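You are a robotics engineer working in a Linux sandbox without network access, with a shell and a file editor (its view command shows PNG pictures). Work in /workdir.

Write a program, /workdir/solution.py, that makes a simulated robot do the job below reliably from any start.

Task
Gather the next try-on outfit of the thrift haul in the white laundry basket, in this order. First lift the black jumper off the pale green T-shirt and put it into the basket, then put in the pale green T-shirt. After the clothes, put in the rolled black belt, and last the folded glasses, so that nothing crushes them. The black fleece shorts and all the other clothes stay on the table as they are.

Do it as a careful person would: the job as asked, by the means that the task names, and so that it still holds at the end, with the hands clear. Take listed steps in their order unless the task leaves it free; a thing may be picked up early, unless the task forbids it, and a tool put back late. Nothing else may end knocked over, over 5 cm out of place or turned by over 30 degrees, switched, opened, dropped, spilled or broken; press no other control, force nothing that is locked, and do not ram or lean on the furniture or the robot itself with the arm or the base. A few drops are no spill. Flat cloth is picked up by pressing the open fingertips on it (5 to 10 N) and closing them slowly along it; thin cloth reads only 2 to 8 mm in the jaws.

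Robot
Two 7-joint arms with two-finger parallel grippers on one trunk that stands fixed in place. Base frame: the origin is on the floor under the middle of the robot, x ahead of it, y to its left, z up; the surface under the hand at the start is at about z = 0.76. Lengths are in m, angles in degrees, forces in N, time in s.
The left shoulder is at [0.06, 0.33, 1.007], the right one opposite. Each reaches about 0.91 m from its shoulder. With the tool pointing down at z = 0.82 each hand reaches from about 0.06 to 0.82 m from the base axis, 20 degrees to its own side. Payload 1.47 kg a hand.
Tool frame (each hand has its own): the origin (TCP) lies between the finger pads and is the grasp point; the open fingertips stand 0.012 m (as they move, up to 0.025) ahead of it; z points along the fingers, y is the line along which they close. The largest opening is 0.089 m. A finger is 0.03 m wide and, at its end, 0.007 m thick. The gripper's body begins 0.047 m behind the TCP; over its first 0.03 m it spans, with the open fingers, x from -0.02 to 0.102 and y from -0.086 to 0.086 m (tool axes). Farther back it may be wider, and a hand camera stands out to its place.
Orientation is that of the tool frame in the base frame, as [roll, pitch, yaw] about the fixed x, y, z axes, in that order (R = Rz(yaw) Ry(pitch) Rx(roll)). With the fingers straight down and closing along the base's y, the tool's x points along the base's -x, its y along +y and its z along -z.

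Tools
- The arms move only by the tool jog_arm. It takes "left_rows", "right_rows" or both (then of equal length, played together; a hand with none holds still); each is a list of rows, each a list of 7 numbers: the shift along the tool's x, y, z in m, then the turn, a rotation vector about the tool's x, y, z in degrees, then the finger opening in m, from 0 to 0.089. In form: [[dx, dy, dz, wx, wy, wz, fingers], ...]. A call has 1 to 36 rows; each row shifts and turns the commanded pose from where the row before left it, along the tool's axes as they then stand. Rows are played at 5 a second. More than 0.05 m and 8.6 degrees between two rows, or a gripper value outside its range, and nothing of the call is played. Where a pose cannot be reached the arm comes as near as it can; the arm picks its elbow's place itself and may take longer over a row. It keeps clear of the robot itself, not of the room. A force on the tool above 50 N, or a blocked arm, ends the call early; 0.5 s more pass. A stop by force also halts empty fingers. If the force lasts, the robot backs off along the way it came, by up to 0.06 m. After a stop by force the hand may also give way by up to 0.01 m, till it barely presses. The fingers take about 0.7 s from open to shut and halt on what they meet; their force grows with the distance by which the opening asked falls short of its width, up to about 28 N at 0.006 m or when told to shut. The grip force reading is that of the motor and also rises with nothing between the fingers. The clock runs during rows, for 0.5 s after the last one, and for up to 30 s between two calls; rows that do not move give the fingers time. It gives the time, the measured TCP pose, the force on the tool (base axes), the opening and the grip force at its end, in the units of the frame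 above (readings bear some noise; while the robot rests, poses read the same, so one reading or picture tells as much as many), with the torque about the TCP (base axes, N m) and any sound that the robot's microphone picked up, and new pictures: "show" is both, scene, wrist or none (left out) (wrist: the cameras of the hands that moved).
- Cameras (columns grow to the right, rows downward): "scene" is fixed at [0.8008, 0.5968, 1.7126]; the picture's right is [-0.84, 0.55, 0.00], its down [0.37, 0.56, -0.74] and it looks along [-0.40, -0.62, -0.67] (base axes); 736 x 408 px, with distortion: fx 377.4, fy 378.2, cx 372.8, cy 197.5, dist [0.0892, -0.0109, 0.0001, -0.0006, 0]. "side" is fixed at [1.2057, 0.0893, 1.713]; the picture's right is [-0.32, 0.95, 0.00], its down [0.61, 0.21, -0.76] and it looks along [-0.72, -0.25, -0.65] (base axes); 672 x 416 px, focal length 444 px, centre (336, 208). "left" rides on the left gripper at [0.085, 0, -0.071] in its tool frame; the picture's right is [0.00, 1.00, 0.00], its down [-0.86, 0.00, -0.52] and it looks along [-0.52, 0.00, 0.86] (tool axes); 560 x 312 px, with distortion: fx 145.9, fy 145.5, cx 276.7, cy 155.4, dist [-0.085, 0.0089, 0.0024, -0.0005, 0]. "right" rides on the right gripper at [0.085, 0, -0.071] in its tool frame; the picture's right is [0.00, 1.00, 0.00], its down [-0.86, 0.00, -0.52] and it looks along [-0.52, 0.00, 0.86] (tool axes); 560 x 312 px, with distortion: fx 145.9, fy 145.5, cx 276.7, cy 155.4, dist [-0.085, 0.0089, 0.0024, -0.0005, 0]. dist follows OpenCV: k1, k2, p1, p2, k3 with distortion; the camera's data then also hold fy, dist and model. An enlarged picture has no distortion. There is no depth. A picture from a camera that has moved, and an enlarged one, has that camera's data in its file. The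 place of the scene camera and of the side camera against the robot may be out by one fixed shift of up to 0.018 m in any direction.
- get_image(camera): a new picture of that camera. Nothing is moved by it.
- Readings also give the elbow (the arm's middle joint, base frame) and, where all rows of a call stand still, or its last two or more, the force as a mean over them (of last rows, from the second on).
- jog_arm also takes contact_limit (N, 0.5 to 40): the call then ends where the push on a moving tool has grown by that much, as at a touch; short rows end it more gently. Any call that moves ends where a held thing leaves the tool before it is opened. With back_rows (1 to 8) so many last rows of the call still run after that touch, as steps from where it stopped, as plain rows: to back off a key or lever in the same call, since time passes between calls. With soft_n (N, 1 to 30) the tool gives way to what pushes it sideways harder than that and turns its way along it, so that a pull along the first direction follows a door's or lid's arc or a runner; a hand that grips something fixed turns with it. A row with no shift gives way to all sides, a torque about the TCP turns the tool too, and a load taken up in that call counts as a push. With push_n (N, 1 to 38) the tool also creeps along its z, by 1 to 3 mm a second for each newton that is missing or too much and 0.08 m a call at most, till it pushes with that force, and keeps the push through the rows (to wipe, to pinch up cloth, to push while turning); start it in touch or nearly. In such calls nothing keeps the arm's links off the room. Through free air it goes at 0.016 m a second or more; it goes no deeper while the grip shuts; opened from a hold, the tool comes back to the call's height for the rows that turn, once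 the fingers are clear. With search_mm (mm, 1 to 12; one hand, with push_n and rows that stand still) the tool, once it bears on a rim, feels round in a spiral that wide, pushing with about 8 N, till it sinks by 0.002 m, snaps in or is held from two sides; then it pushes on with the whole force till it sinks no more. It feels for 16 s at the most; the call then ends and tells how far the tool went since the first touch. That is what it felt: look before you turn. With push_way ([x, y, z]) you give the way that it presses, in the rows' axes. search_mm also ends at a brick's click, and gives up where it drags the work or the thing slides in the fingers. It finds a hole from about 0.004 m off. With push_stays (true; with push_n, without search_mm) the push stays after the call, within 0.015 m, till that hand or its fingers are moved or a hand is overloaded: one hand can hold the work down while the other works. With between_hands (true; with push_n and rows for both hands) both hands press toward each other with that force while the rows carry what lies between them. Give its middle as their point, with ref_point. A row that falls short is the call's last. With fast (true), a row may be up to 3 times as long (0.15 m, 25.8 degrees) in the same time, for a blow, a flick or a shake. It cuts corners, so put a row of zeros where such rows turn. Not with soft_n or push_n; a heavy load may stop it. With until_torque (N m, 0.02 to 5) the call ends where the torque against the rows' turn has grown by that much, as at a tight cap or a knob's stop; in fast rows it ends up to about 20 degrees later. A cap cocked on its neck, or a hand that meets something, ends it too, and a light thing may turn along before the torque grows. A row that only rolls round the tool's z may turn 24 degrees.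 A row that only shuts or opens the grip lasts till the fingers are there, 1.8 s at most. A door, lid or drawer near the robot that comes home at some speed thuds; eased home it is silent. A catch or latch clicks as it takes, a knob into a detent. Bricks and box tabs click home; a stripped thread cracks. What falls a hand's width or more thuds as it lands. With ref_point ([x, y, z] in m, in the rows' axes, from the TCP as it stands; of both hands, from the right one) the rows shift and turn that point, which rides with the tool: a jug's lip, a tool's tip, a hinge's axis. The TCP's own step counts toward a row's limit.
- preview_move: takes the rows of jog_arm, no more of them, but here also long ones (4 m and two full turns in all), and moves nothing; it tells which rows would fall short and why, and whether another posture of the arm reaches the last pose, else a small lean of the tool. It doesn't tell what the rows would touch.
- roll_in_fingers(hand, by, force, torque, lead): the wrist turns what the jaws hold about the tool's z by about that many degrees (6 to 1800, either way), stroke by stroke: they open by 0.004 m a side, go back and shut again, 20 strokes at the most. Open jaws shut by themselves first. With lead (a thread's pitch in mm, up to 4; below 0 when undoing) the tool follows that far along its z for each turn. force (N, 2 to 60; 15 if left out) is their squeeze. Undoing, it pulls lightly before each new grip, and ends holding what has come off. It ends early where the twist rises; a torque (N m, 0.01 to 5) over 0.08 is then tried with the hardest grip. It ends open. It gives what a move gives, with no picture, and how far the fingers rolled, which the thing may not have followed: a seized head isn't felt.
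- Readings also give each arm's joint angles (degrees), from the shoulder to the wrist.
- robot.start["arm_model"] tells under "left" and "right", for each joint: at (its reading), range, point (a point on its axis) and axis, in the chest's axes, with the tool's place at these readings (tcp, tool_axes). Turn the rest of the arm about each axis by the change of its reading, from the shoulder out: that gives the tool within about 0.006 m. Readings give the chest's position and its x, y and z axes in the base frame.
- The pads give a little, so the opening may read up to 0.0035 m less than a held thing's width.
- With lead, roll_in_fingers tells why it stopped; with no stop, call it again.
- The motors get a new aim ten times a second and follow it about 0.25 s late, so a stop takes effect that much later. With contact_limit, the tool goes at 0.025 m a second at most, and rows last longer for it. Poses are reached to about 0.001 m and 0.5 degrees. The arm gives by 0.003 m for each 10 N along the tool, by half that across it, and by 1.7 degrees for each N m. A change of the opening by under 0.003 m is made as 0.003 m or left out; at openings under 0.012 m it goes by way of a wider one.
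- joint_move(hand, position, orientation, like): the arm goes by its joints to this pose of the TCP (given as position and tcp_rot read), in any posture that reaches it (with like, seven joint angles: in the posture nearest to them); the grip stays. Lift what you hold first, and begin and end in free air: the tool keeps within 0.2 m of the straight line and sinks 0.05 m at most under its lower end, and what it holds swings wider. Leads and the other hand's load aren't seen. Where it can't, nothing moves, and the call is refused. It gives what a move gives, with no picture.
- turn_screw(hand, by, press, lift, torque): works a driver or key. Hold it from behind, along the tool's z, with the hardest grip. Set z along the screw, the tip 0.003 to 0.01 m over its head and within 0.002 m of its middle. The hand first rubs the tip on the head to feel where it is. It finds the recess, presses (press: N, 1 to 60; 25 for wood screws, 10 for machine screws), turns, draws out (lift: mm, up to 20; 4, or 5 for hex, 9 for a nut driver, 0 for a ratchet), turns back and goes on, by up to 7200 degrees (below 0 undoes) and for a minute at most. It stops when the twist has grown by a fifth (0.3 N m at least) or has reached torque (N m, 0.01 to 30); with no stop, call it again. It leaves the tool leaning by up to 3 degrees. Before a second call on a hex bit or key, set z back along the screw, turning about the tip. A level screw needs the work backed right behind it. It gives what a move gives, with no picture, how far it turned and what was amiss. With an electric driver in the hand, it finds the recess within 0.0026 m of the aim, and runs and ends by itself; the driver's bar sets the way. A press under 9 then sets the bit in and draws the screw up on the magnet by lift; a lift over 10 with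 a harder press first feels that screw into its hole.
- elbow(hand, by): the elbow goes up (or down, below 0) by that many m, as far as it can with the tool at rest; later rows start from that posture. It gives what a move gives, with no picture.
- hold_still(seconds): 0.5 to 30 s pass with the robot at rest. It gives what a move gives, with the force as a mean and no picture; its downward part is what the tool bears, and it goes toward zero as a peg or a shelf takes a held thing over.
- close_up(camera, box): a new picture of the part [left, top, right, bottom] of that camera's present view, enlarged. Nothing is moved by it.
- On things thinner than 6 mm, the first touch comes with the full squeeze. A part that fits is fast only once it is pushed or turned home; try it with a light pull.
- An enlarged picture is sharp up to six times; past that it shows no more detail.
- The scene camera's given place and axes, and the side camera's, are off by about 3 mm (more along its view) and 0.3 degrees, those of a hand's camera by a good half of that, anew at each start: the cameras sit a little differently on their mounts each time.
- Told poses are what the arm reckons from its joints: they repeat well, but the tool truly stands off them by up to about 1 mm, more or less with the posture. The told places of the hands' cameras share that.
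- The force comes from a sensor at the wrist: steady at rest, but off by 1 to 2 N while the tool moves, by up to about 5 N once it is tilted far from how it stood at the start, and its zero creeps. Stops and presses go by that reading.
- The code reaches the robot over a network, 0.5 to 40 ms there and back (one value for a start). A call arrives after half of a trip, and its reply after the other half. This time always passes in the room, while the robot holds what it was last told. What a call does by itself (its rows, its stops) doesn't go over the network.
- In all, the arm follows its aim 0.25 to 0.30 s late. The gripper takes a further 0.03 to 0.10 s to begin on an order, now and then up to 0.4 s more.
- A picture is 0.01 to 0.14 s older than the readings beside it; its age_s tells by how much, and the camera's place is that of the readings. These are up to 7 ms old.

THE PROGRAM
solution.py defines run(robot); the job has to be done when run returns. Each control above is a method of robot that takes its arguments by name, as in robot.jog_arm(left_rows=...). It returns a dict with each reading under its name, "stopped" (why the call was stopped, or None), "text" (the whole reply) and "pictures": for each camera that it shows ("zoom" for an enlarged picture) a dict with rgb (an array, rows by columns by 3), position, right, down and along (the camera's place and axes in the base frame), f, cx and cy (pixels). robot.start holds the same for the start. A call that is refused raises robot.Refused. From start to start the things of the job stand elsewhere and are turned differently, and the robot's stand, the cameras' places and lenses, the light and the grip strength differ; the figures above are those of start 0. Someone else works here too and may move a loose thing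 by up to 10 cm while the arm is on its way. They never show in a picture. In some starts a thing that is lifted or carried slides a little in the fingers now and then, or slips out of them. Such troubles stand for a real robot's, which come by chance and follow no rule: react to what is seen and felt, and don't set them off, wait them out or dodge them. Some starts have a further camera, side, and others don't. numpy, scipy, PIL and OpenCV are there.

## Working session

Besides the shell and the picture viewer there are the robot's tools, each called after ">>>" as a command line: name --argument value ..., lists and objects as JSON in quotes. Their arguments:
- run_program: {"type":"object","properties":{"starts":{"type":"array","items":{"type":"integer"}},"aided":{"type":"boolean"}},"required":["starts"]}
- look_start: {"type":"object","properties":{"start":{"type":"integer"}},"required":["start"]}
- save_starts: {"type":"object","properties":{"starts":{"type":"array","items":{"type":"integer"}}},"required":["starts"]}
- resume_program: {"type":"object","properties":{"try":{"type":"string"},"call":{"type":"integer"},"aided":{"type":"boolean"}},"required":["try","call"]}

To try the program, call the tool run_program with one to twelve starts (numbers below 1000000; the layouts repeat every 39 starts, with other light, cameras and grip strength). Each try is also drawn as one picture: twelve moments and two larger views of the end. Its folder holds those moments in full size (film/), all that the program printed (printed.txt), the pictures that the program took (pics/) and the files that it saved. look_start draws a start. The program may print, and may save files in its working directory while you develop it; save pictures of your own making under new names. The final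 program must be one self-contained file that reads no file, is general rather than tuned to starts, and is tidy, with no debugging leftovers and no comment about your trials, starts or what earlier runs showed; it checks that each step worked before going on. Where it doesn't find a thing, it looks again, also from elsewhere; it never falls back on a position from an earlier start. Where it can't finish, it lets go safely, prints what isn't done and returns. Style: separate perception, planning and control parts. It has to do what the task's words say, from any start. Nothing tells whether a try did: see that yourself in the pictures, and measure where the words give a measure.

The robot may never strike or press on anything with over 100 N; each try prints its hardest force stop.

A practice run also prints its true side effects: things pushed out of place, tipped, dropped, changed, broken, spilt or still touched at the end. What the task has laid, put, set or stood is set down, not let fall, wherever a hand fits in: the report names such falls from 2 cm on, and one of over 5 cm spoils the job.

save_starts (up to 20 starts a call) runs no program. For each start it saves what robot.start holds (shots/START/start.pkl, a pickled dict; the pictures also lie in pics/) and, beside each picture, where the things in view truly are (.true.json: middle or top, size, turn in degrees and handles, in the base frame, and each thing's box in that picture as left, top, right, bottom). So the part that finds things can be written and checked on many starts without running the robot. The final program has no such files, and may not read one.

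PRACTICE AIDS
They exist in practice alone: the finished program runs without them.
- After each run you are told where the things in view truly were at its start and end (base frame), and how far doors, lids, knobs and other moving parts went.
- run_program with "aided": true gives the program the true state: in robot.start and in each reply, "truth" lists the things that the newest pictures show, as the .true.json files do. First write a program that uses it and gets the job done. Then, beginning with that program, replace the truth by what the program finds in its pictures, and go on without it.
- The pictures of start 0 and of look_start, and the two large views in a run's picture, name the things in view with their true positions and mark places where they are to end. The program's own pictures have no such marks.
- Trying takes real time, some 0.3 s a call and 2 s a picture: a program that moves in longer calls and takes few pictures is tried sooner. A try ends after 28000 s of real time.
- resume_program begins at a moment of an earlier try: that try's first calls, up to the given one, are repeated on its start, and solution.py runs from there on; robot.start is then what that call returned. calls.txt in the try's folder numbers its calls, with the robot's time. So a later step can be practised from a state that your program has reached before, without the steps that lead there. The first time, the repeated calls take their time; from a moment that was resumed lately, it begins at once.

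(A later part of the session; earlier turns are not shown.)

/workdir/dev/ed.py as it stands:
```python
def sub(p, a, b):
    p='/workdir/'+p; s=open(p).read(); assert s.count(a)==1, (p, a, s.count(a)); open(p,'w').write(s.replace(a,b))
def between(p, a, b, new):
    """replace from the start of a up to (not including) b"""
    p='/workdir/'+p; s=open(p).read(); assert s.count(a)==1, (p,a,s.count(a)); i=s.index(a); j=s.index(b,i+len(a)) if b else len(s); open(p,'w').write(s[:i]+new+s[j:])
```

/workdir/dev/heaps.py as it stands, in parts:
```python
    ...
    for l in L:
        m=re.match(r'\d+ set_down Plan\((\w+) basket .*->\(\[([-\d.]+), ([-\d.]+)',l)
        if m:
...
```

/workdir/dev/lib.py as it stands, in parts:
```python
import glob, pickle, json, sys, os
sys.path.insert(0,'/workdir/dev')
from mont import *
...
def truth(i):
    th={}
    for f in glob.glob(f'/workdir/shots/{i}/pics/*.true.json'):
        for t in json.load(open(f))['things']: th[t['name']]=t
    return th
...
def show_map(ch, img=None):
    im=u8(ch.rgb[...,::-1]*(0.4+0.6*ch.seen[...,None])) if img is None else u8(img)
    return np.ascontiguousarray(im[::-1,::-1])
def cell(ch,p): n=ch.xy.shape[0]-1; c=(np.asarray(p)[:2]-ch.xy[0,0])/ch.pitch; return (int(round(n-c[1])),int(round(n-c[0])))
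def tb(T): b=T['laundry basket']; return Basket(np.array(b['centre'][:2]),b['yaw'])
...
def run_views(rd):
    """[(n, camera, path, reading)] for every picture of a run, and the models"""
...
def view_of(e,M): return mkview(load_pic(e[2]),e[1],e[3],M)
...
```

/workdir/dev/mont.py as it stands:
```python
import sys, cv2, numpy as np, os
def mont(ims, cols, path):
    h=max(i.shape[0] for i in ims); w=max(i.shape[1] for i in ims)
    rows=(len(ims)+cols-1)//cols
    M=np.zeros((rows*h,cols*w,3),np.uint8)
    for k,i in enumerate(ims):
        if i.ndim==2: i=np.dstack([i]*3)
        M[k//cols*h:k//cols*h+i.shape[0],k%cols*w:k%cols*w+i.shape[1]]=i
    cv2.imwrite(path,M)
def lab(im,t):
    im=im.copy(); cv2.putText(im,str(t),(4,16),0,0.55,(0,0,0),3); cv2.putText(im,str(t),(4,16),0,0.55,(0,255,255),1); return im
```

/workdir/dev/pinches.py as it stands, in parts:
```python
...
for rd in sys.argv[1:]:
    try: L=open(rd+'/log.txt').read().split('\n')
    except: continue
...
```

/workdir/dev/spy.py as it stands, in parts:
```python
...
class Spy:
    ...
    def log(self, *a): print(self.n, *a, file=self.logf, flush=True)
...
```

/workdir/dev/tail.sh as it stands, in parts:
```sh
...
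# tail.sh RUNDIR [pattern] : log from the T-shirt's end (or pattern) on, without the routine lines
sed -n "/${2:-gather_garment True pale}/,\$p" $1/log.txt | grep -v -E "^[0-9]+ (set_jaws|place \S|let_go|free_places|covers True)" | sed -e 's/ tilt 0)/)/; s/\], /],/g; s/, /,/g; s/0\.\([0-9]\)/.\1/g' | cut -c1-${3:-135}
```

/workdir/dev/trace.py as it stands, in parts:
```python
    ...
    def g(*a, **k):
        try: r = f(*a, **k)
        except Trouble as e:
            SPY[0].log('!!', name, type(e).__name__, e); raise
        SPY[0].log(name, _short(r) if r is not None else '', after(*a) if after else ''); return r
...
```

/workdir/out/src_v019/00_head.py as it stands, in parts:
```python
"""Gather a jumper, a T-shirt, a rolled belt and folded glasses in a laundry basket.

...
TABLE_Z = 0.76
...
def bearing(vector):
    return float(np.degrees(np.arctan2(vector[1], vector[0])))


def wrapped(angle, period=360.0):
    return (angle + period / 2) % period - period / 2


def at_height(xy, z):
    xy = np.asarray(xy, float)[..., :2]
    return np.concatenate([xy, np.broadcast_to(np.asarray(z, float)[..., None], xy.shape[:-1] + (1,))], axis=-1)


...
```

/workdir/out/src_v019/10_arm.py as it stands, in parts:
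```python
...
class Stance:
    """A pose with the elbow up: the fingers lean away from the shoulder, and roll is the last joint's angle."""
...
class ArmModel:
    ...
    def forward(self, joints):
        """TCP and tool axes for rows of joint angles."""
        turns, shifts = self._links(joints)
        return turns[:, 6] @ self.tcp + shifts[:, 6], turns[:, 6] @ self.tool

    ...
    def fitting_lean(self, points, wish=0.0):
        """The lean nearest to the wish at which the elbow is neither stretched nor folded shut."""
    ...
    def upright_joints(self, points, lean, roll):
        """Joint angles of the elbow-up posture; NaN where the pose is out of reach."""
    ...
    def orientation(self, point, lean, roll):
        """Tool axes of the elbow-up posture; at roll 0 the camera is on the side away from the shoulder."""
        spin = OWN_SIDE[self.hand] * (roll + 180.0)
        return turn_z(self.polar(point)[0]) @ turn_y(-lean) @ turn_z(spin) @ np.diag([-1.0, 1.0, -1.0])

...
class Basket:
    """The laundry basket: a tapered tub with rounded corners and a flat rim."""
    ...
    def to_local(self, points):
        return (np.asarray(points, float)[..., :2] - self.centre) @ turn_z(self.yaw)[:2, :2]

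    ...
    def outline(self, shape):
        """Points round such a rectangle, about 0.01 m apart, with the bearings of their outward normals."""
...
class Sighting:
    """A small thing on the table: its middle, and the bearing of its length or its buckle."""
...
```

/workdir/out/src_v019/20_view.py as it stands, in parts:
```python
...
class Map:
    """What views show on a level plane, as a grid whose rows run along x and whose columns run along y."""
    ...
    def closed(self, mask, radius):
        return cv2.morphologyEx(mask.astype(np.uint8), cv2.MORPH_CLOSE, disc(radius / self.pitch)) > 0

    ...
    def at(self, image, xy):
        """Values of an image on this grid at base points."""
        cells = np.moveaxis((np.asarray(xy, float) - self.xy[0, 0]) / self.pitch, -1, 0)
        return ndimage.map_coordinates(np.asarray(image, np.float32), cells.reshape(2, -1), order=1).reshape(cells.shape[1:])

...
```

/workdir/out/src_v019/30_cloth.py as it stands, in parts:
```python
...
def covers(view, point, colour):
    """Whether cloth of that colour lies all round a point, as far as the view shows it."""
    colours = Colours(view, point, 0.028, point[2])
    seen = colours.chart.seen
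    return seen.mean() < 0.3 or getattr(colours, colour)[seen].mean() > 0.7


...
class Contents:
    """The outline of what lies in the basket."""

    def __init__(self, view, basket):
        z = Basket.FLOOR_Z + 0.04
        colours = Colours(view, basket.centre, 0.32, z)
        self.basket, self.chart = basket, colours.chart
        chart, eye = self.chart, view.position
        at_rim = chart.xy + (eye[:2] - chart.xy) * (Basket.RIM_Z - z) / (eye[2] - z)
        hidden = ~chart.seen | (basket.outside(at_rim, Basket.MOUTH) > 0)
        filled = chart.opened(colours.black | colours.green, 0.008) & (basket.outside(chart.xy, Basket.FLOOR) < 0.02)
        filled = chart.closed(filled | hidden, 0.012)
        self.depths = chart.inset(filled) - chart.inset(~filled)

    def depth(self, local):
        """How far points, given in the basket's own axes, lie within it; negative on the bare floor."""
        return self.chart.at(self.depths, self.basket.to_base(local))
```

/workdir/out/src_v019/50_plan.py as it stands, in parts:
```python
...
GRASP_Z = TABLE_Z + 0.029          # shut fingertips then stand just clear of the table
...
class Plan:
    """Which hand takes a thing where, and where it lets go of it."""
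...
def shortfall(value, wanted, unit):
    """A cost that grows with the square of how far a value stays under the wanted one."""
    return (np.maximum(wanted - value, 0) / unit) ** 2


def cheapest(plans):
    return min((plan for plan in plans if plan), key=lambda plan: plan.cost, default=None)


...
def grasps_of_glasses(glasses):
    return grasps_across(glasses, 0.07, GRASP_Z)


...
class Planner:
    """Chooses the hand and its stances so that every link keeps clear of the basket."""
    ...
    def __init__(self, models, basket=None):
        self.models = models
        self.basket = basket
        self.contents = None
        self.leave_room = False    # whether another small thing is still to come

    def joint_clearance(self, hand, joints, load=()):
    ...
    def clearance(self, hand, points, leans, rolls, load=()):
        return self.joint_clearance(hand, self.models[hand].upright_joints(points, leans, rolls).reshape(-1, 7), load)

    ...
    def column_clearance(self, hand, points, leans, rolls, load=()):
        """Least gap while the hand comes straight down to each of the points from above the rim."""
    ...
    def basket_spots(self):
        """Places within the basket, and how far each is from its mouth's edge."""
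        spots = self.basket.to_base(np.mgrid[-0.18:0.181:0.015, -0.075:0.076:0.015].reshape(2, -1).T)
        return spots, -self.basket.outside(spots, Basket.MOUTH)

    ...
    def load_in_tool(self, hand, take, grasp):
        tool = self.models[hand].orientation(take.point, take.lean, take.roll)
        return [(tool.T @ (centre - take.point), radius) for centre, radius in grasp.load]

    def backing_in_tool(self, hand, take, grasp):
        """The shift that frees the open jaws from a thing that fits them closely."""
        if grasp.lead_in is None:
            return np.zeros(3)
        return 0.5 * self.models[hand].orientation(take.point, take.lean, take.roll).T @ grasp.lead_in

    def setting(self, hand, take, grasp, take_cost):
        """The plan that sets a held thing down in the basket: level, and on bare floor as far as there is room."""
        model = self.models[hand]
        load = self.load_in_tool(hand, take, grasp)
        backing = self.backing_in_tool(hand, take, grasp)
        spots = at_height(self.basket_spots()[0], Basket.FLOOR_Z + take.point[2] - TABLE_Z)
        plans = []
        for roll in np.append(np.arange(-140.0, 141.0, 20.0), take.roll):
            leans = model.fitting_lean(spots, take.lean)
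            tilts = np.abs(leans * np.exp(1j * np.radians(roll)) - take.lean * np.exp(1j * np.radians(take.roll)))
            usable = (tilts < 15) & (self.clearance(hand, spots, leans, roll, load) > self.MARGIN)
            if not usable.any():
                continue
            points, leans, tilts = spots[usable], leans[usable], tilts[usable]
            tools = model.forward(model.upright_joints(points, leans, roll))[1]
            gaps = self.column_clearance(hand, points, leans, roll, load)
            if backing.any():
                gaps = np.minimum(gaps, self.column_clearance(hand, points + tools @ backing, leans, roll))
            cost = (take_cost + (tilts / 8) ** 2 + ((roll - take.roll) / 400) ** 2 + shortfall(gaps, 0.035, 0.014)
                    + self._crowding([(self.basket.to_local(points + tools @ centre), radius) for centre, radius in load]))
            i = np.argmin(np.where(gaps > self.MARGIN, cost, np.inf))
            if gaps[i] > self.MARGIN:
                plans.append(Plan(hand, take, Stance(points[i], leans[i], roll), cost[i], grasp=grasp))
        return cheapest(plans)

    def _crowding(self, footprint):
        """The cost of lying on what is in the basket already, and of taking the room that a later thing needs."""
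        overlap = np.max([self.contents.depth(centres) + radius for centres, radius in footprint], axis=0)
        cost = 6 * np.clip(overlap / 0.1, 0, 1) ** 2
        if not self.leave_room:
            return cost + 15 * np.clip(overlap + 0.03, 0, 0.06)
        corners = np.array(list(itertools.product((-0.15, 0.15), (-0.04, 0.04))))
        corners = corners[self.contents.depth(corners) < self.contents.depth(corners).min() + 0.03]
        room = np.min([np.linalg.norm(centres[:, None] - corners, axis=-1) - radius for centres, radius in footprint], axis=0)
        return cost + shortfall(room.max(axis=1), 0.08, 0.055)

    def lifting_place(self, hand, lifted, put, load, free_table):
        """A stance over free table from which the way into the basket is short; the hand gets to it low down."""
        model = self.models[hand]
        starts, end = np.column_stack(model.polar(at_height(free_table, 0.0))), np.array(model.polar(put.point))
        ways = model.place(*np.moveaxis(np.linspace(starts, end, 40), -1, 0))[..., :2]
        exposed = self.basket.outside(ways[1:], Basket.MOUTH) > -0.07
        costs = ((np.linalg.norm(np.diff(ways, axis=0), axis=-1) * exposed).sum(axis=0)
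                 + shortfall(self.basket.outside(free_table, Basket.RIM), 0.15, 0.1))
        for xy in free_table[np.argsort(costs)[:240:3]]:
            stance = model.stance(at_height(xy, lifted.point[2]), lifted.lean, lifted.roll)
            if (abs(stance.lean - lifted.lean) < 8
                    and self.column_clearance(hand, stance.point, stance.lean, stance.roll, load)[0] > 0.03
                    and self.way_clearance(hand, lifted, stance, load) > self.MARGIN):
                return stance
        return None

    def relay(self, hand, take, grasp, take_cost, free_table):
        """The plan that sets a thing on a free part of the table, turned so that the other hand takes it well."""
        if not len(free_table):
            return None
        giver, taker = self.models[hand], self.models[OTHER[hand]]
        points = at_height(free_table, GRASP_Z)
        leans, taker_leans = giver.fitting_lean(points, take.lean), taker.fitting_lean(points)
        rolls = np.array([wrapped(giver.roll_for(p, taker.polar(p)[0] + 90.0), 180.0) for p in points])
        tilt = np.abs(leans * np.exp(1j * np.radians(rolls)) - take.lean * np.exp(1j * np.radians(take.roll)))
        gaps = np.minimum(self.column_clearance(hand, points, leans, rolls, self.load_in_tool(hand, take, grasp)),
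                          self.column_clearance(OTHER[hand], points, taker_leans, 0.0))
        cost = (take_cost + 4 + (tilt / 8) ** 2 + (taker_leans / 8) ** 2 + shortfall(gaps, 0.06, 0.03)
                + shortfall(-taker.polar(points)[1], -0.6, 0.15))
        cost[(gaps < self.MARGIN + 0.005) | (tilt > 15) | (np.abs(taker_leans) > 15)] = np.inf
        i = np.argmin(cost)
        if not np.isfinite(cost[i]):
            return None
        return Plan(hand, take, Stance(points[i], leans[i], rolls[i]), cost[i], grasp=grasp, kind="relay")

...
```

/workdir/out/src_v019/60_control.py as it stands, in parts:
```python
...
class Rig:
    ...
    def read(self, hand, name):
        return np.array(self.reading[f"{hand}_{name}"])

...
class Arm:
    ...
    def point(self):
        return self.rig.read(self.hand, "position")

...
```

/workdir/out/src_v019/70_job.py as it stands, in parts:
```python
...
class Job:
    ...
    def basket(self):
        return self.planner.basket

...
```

View /workdir/out/a.png

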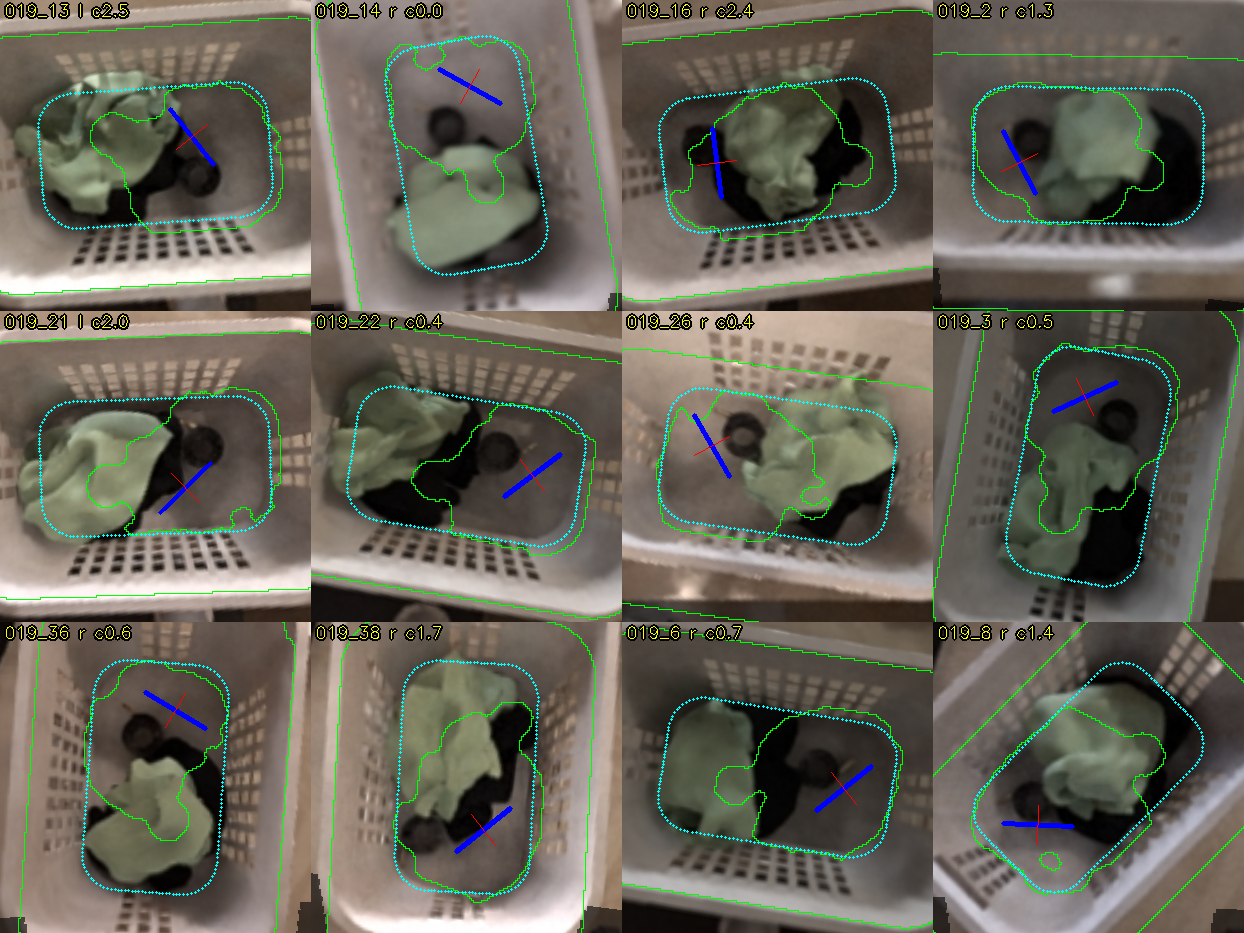

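```bash
cd /workdir && cat dev/ed.py && cat > dev/heaps2.py <<'E'
"""heaps2.py [b] RUNDIRS: Contents map before the glasses (or belt), with the run's put place (thin) and the present planner's"""
import sys,re; sys.path.insert(0,'/workdir/dev')
from lib import *
ims=[]; belt=sys.argv[1]=='b'
for rd in sys.argv[1+belt:]:
    E,M=run_views(rd); B=tb(truth(int(rd.split('start')[-1])%39)); byn={e[0]:e for e in E}
    L=open(rd+'/log.txt').read().split('\n')
    n0=[int(l.split()[0]) for l in L if ('gather_garment True pale' if belt else 'gather_item True rolled') in l][0]
    n=min(k for k,e in byn.items() if k>n0 and e[1]=='right')
    v=view_of(byn[n],M); ch=Map([v],B.centre,.31,Basket.FLOOR_Z+.04,.002); im=show_map(ch)
    C=Contents(v,B); d=C.chart.at(C.depths,ch.xy)[::-1,::-1]; im[np.abs(d)<.0025]=(0,255,0)
    for p in B.outline(Basket.FLOOR)[0]: cv2.circle(im,cell(ch,p),1,(255,255,0),-1)
    l=[l for l in L if re.match(r'\d+ set_down Plan\((\w+) basket',l)][0 if belt else -1]
    m=re.match(r'\d+ set_down Plan\((\w+) basket \(\[([-\d.]+), ([-\d.]+), ([-\d.]+)\] l(-?\d+) r(-?\d+)\)->\(\[([-\d.]+), ([-\d.]+).* l(-?\d+) r(-?\d+)\) c([\d.]+)',l)
    h=m.group(1); g=[float(x) for x in m.groups()[1:]]
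    take=Stance(np.array(g[:3]),g[3],g[4]); p=np.array(g[5:7]); R=M[h].orientation(at_height(p,.8),g[7],g[8])
    cv2.line(im,cell(ch,p-.07*R[:2,0]),cell(ch,p+.07*R[:2,0]),(255,0,255),1)
    P=Planner(M,B); P.contents=C; P.leave_room=belt
    R=M[h].orientation(take.point,take.lean,take.roll); ang=bearing(R[:,0])
    if belt:
        ta=truth(int(rd.split('start')[-1])%39)['rolled belt']['yaw']; ang+=180*(abs(wrapped(ang-ta))>90)
    grasp=(grasps_of_belt if belt else grasps_of_glasses)(Sighting(take.point[:2],ang))[0]
    pl=P.setting(h,take,grasp,0.); p=pl.put.point[:2]; R=M[h].orientation(pl.put.point,pl.put.lean,pl.put.roll)
    for c,r in P.load_in_tool(h,take,grasp): cv2.circle(im,cell(ch,p+(R@c)[:2]),int(r/.002),(255,0,0),1)
    cv2.line(im,cell(ch,p-.045*R[:2,1]),cell(ch,p+.045*R[:2,1]),(0,0,255),2)
    gap=P.column_clearance(h,pl.put.point,pl.put.lean,pl.put.roll,P.load_in_tool(h,take,grasp))[0]
    ims.append(lab(im,rd.split('/')[-1].replace('start','')+' '+h[0]+' c%.1f gap%.0f l%.0f'%(pl.cost,1000*gap,pl.put.lean)))
mont(ims,4,'/workdir/out/a.png')
E
python3 - <<'E'
import sys; sys.path.insert(0,'/workdir/dev')
from ed import *
import inspect
E
python3 dev/heaps2.py b runs/019_*
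```

```text
def sub(p, a, b):
    p='/workdir/'+p; s=open(p).read(); assert s.count(a)==1, (p, a, s.count(a)); open(p,'w').write(s.replace(a,b))
def between(p, a, b, new):
    """replace from the start of a up to (not including) b"""
    p='/workdir/'+p; s=open(p).read(); assert s.count(a)==1, (p,a,s.count(a)); i=s.index(a); j=s.index(b,i+len(a)) if b else len(s); open(p,'w').write(s[:i]+new+s[j:])
```

View /workdir/out/a.png

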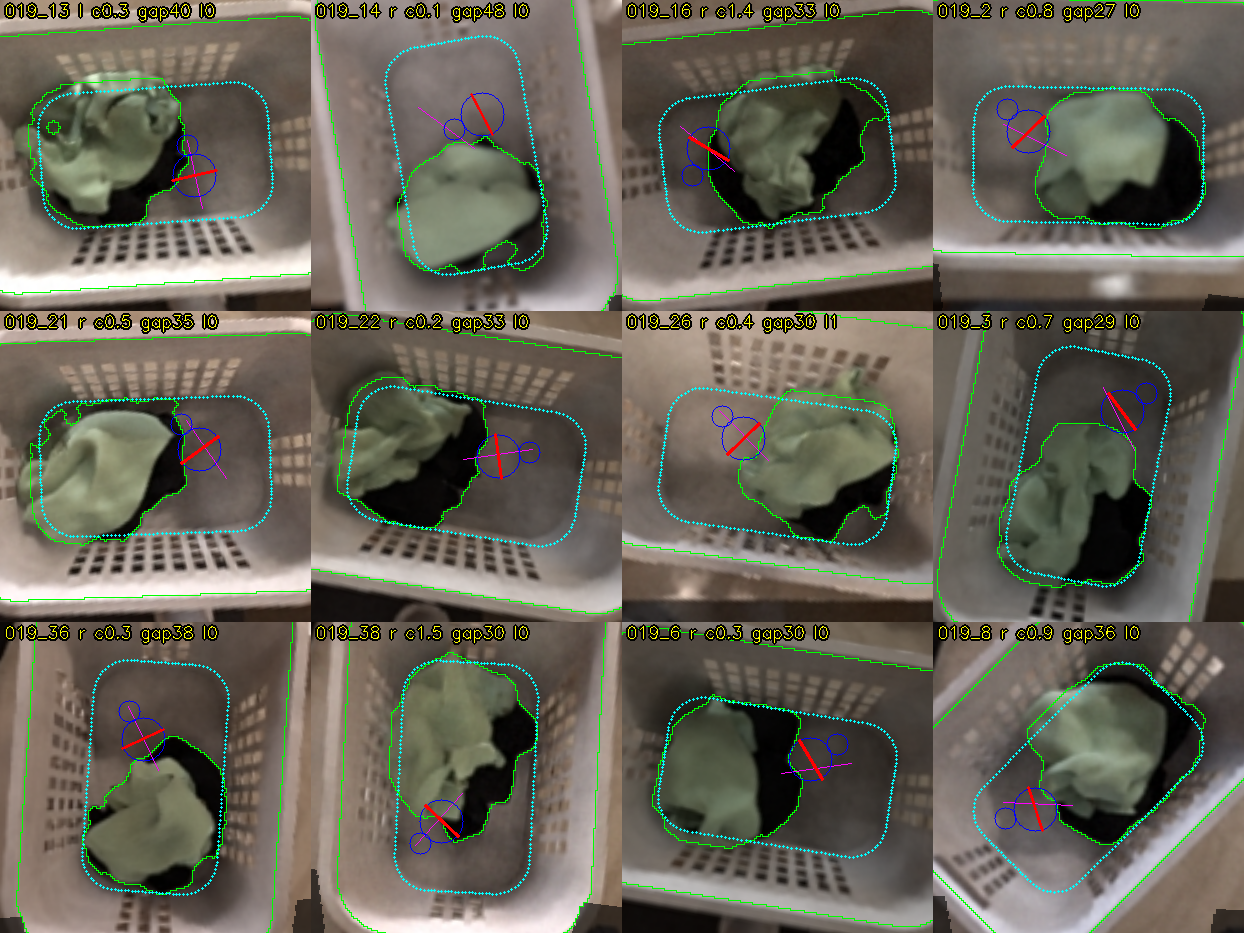

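```bash
cd /workdir && python3 - <<'E'
import sys; sys.path.insert(0,'/workdir/dev')
from ed import *
sub('src/30_cloth.py','''    """The outline of what lies in the basket."""

    def __init__(self, view, basket):''','''    """The outline of what lies in the basket: what a view shows, and discs that cover what was set down in it."""

    def __init__(self, view, basket, discs=()):''')
sub('src/30_cloth.py','''        filled = chart.closed(filled | hidden, 0.012)
''','''        for centre, radius in discs:
            filled |= np.linalg.norm(basket.to_local(chart.xy) - centre, axis=-1) < radius
        filled = chart.closed(filled | hidden, 0.012)
''')
sub('src/50_plan.py','''        backing = self.backing_in_tool(hand, take, grasp)
        spots = at_height(''','''        backing = self.backing_in_tool(hand, take, grasp)
        covered = load + [(np.array([0.0, side * 0.035, 0.0]), 0.02) for side in (-1, 1)]
        spots = at_height(''')
sub('src/50_plan.py','''            cost = (take_cost + (tilts / 8) ** 2 + ((roll - take.roll) / 400) ** 2 + shortfall(gaps, 0.035, 0.014)
                    + self._crowding([(self.basket.to_local(points + tools @ centre), radius) for centre, radius in load]))
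''','''            footprint = [(self.basket.to_local(points + tools @ centre), radius) for centre, radius in covered]
            cost = (take_cost + (tilts / 8) ** 2 + ((roll - take.roll) / 400) ** 2 + shortfall(gaps, 0.035, 0.014)
                    + self._crowding(footprint))
''')
between('src/50_plan.py','''        if not self.leave_room:
''','''    def lifting_place''','''        if not self.leave_room:
            return cost + 40 * np.clip(overlap + 0.015, 0, 0.035)
        corners = np.array(list(itertools.product((-0.15, 0.15), (-0.04, 0.04))))
        corners = corners[self.contents.depth(corners) < self.contents.depth(corners).min() + 0.03]
        room = np.min([np.linalg.norm(centres[:, None] - corners, axis=-1) - radius for centres, radius in footprint],
                      axis=0)
        return cost + shortfall(room.max(axis=1), 0.09, 0.04)

''')
E
cat > dev/heaps3.py <<'E'
"""heaps3.py RUNDIRS: present planner's places for the belt and then the glasses, on the run's real heap"""
import sys,re; sys.path.insert(0,'/workdir/dev')
from lib import *
ims=[]
for rd in sys.argv[1:]:
    E,M=run_views(rd); B=tb(truth(int(rd.split('start')[-1])%39)); byn={e[0]:e for e in E}
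    L=open(rd+'/log.txt').read().split('\n')
    n0=[int(l.split()[0]) for l in L if 'gather_garment True pale' in l][0]
    n=min(k for k,e in byn.items() if k>n0 and e[1]=='right')
    v=view_of(byn[n],M); ch=Map([v],B.centre,.31,Basket.FLOOR_Z+.04,.002); im=show_map(ch); discs=[]; txt=rd.split('start')[-1]
    for p in B.outline(Basket.FLOOR)[0]: cv2.circle(im,cell(ch,p),1,(255,255,0),-1)
    for belt in (True,False):
        C=Contents(v,B,discs)
        l=[l for l in L if re.match(r'\d+ set_down Plan\((\w+) basket',l)][0 if belt else -1]
        m=re.match(r'\d+ set_down Plan\((\w+) basket \(\[([-\d.]+), ([-\d.]+), ([-\d.]+)\] l(-?\d+) r(-?\d+)\)->\(\[([-\d.]+), ([-\d.]+).* l(-?\d+) r(-?\d+)\) c([\d.]+)',l)
        h=m.group(1); g=[float(x) for x in m.groups()[1:]]
        take=Stance(np.array(g[:3]),g[3],g[4])
        P=Planner(M,B); P.contents=C; P.leave_room=belt
        R=M[h].orientation(take.point,take.lean,take.roll); ang=bearing(R[:,0])
        if belt:
            ta=float(re.search(r'S\(\[.*?\] (-?\d+)',[x for x in L[:L.index(l)] if 'find_belts [S' in x][-2]).group(1)); ang+=180*(abs(wrapped(ang-ta))>90)
        grasp=(grasps_of_belt if belt else grasps_of_glasses)(Sighting(take.point[:2],ang))[0]
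        pl=P.setting(h,take,grasp,0.); p=pl.put.point[:2]; R=M[h].orientation(pl.put.point,pl.put.lean,pl.put.roll)
        load=P.load_in_tool(h,take,grasp)
        for c,r in load: cv2.circle(im,cell(ch,p+(R@c)[:2]),int(r/.002),(255,0,0) if belt else (0,200,255),2)
        discs=[(B.to_local(p+(R@c)[:2]),r) for c,r in load]
        cv2.line(im,cell(ch,p-.045*R[:2,1]),cell(ch,p+.045*R[:2,1]),(0,0,255),2)
        gap=P.column_clearance(h,pl.put.point,pl.put.lean,pl.put.roll,load)[0]
        txt+=' %s c%.1f g%.0f'%(h[0],pl.cost,1000*gap)
    ims.append(lab(im,txt))
mont(ims,4,'/workdir/out/a.png')
E
python3 dev/heaps3.py runs/019_*
```

```text
(no output)
```

View /workdir/out/a.png

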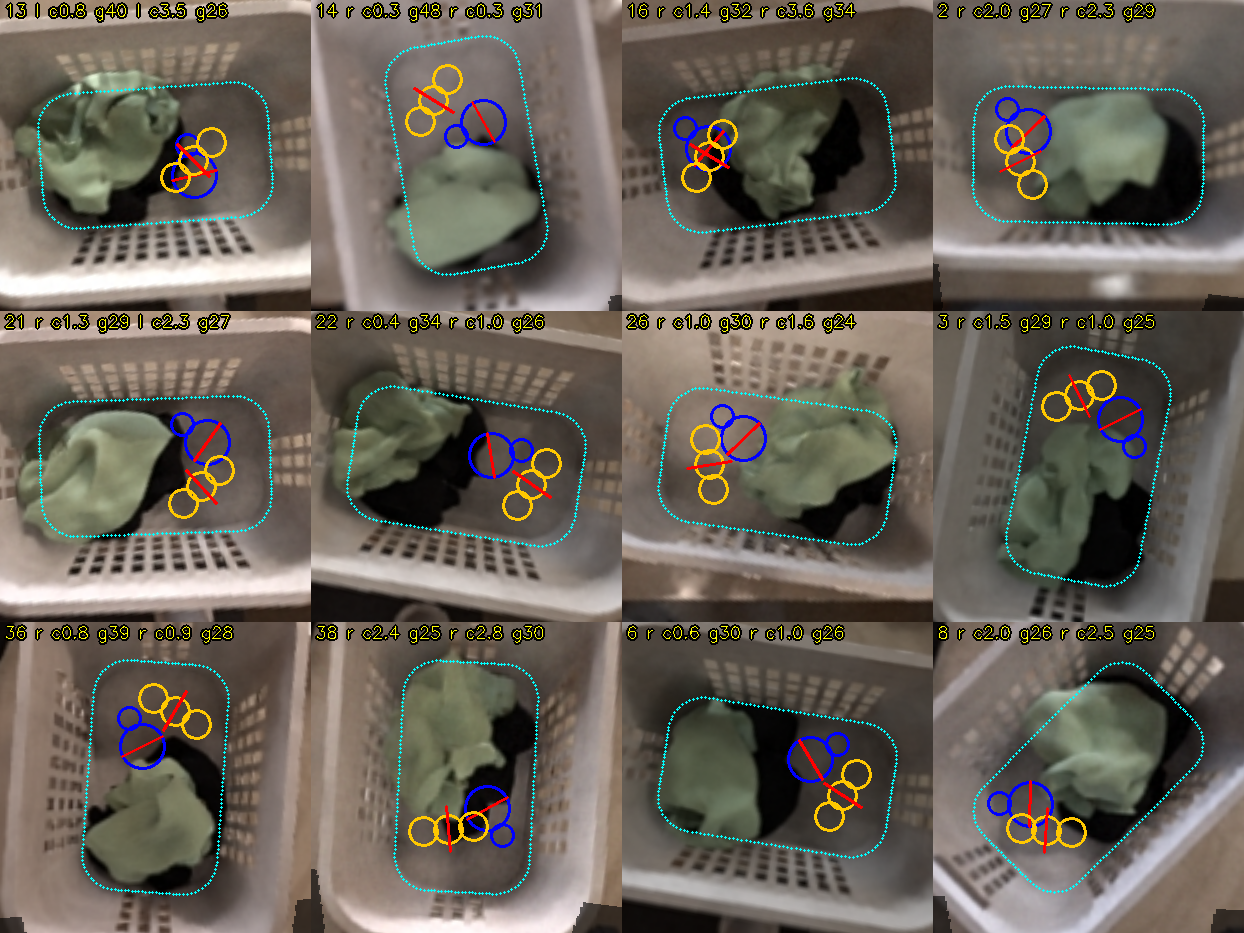

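```bash
cd /workdir && python3 - <<'E'
import sys; sys.path.insert(0,'/workdir/dev')
from ed import *
between('src/50_plan.py','''    def setting(self, hand''','''    def lifting_place''','''    def setting(self, hand, take, grasp, take_cost):
        """The plan that sets a held thing down in the basket: level, and on bare floor as far as there is room."""
        puts, costs, discs = self._settings(hand, take, grasp)
        if not puts:
            return None
        if self.kept_room:
            later_costs, later = self.kept_room
            first, second = discs[:, None, :, None], later[:, None]
            overlap = first[..., 2] + second[..., 2] - np.linalg.norm(first[..., :2] - second[..., :2], axis=-1)
            costs = costs + (later_costs + crowding(overlap.max(axis=(2, 3)))).min(axis=1)
        return Plan(hand, take, puts[np.argmin(costs)], take_cost + costs.min(), grasp=grasp)

    def room_for_glasses(self):
        """Places that the upright right hand could give the glasses: what each costs more, and what it covers."""
        model = self.models["right"]
        point = model.place(0.0, 0.5, GRASP_Z)
        puts, costs, discs = self._settings("right", Stance(point), grasps_of_glasses(Sighting(point[:2], 0.0))[0])
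        return (costs[::3] - costs[0], discs[::3]) if puts else None

    def _settings(self, hand, take, grasp):
        """The better stances for setting a thing down, their costs, and the discs that it and the fingers cover."""
        model = self.models[hand]
        load, backing = self.load_in_tool(hand, take, grasp), self.backing_in_tool(hand, take, grasp)
        centres, radii = zip(*load, ((0.0, -0.035, 0.0), 0.02), ((0.0, 0.035, 0.0), 0.02))
        spots = at_height(self.basket_spots()[0], Basket.FLOOR_Z + take.point[2] - TABLE_Z)
        leans, options = model.fitting_lean(spots, take.lean), []
        for roll in np.append(np.arange(-140.0, 141.0, 20.0), take.roll):
            tilts = tilt_between(take, leans, roll)
            usable = np.flatnonzero((tilts < 15) & (self.clearance(hand, spots, leans, roll, load) > self.MARGIN))
            if not len(usable):
                continue
            points = spots[usable]
            tools = model.forward(model.upright_joints(points, leans[usable], roll))[1]
            gaps = self.column_clearance(hand, points, leans[usable], roll, load)
            if backing.any():
                gaps = np.minimum(gaps, self.column_clearance(hand, points + tools @ backing, leans[usable], roll))
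            places = self.basket.to_local(points[:, None] + np.einsum("nab,sb->nsa", tools, centres))
            costs = ((tilts[usable] / 8) ** 2 + ((roll - take.roll) / 400) ** 2 + shortfall(gaps, 0.035, 0.014)
                     + crowding((self.contents.depth(places) + radii).max(axis=1)))
            options += [(Stance(spots[i], leans[i], roll), cost, np.column_stack([place, radii]))
                        for i, cost, place, gap in zip(usable, costs, places, gaps) if gap > self.MARGIN]
        options = sorted(options, key=lambda option: option[1])[:400]
        return [option[0] for option in options], *(np.array([option[i] for option in options]) for i in (1, 2))

''')
sub('src/50_plan.py','''def cheapest(plans):''','''def crowding(overlap):
    """The cost of lying that far on something else."""
    return 6 * np.clip(overlap / 0.1, 0, 1) ** 2 + 40 * np.clip(overlap + 0.015, 0, 0.035)


def tilt_between(take, leans, rolls):
    """By how much a thing that was level in one stance is tilted at other leans and rolls."""
    return np.abs(leans * np.exp(1j * np.radians(rolls)) - take.lean * np.exp(1j * np.radians(take.roll)))


def cheapest(plans):''')
sub('src/50_plan.py','''        tilt = np.abs(leans * np.exp(1j * np.radians(rolls)) - take.lean * np.exp(1j * np.radians(take.roll)))
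''','''        tilt = tilt_between(take, leans, rolls)
''')
sub('src/50_plan.py','''        self.leave_room = False    # whether another small thing is still to come
''','''        self.kept_room = None      # places of which one has to stay free for a thing that is still to come
''')
sub('dev/heaps3.py','P.leave_room=belt','P.kept_room=P.room_for_glasses() if belt else None')
E
time python3 dev/heaps3.py runs/019_*
```

```text
real	0m18.597s
user	0m18.087s
sys	0m0.278s
```

View /workdir/out/a.png

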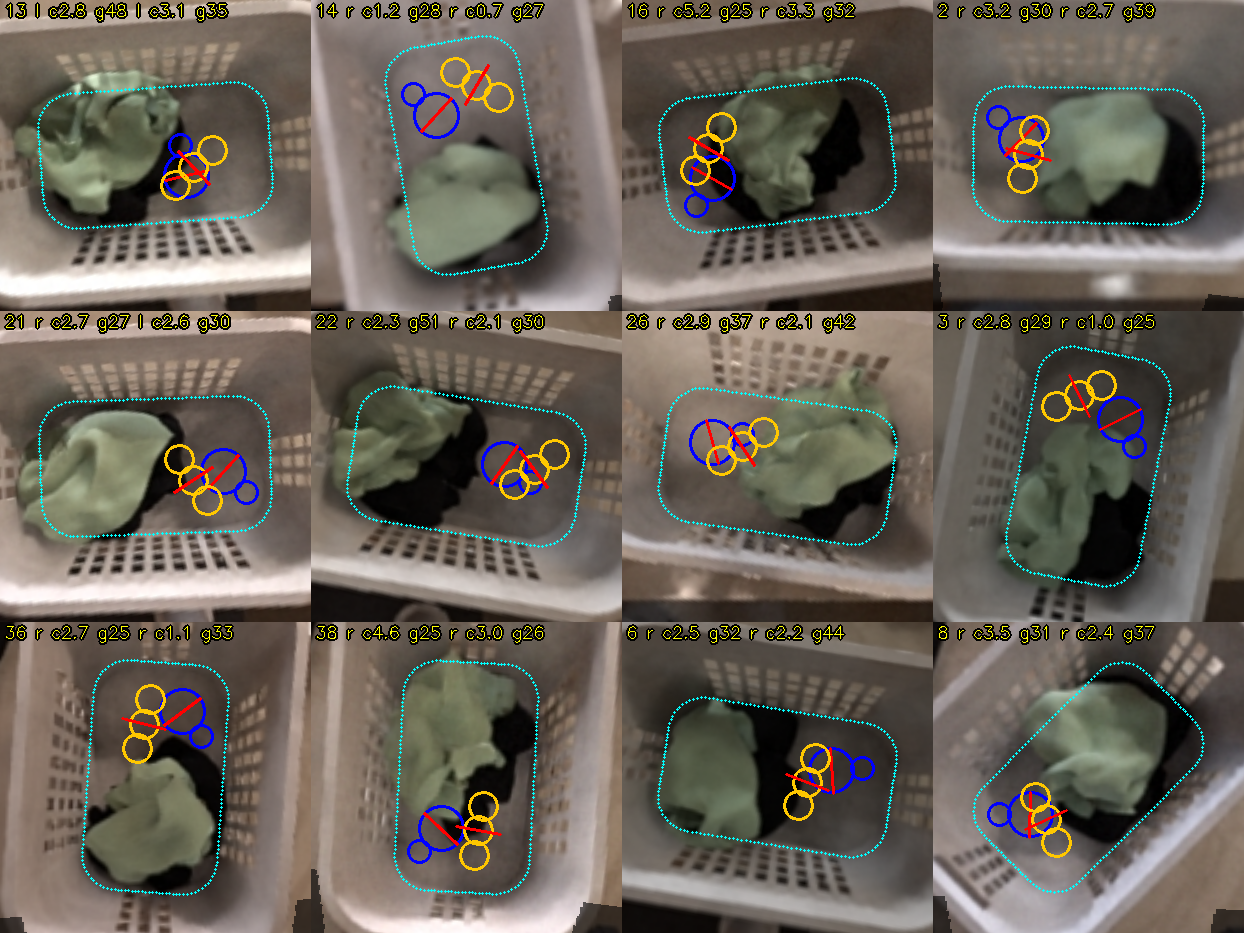

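```bash
cd /workdir && cp out/src_v019/30_cloth.py src/30_cloth.py && python3 - <<'E'
import sys; sys.path.insert(0,'/workdir/dev')
from ed import *
between('src/50_plan.py','''        if self.kept_room:
''','''        return Plan(hand, take, puts''','''        if self.keep_off:
            extra_costs, places = self.keep_off
            own, other = discs[:, None, :, None], places[:, None]
            overlap = own[..., 2] + other[..., 2] - np.hypot(own[..., 0] - other[..., 0], own[..., 1] - other[..., 1])
            costs = costs + (extra_costs + 70 * np.clip(overlap.max(axis=(2, 3)) + 0.008, 0, 0.045)).min(axis=1)
''')
sub('src/50_plan.py','''        return (costs[::3] - costs[0], discs[::3]) if puts else None
''','''        best = np.argsort(costs)[:360:3]
        return (costs[best] - costs.min(), discs[best]) if puts else None
''')
sub('src/50_plan.py','''        options = sorted(options, key=lambda option: option[1])[:400]
''','')
sub('src/50_plan.py','''"""The better stances for setting''','''"""The stances for setting''')
between('src/50_plan.py','''def crowding(overlap):''','''def tilt_between''','')
sub('src/50_plan.py','''            costs = ((tilts[usable] / 8) ** 2 + ((roll - take.roll) / 400) ** 2 + shortfall(gaps, 0.035, 0.014)
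                     + crowding((self.contents.depth(places) + radii).max(axis=1)))
''','''            on_heap = (self.contents.depth(places) + radii).max(axis=1)
            costs = ((tilts[usable] / 8) ** 2 + ((roll - take.roll) / 400) ** 2 + shortfall(gaps, 0.035, 0.014)
                     + 6 * np.clip(on_heap / 0.1, 0, 1) ** 2 + 10 * np.clip(on_heap, 0, 0.03))
''')
sub('src/50_plan.py','''        self.kept_room = None      # places of which one has to stay free for a thing that is still to come
''','''        self.keep_off = None       # costs and discs of the places that the other small thing has, or may get
''')
sub('dev/heaps3.py','P.kept_room=P.room_for_glasses() if belt else None','P.keep_off=P.room_for_glasses() if belt else (np.zeros(1),np.array([[[*c,r] for c,r in discs]]))')
sub('dev/heaps3.py','C=Contents(v,B,discs)','C=Contents(v,B)')
E
time python3 dev/heaps3.py runs/019_*
```

```text
real	0m18.101s
user	0m17.710s
sys	0m0.503s
```

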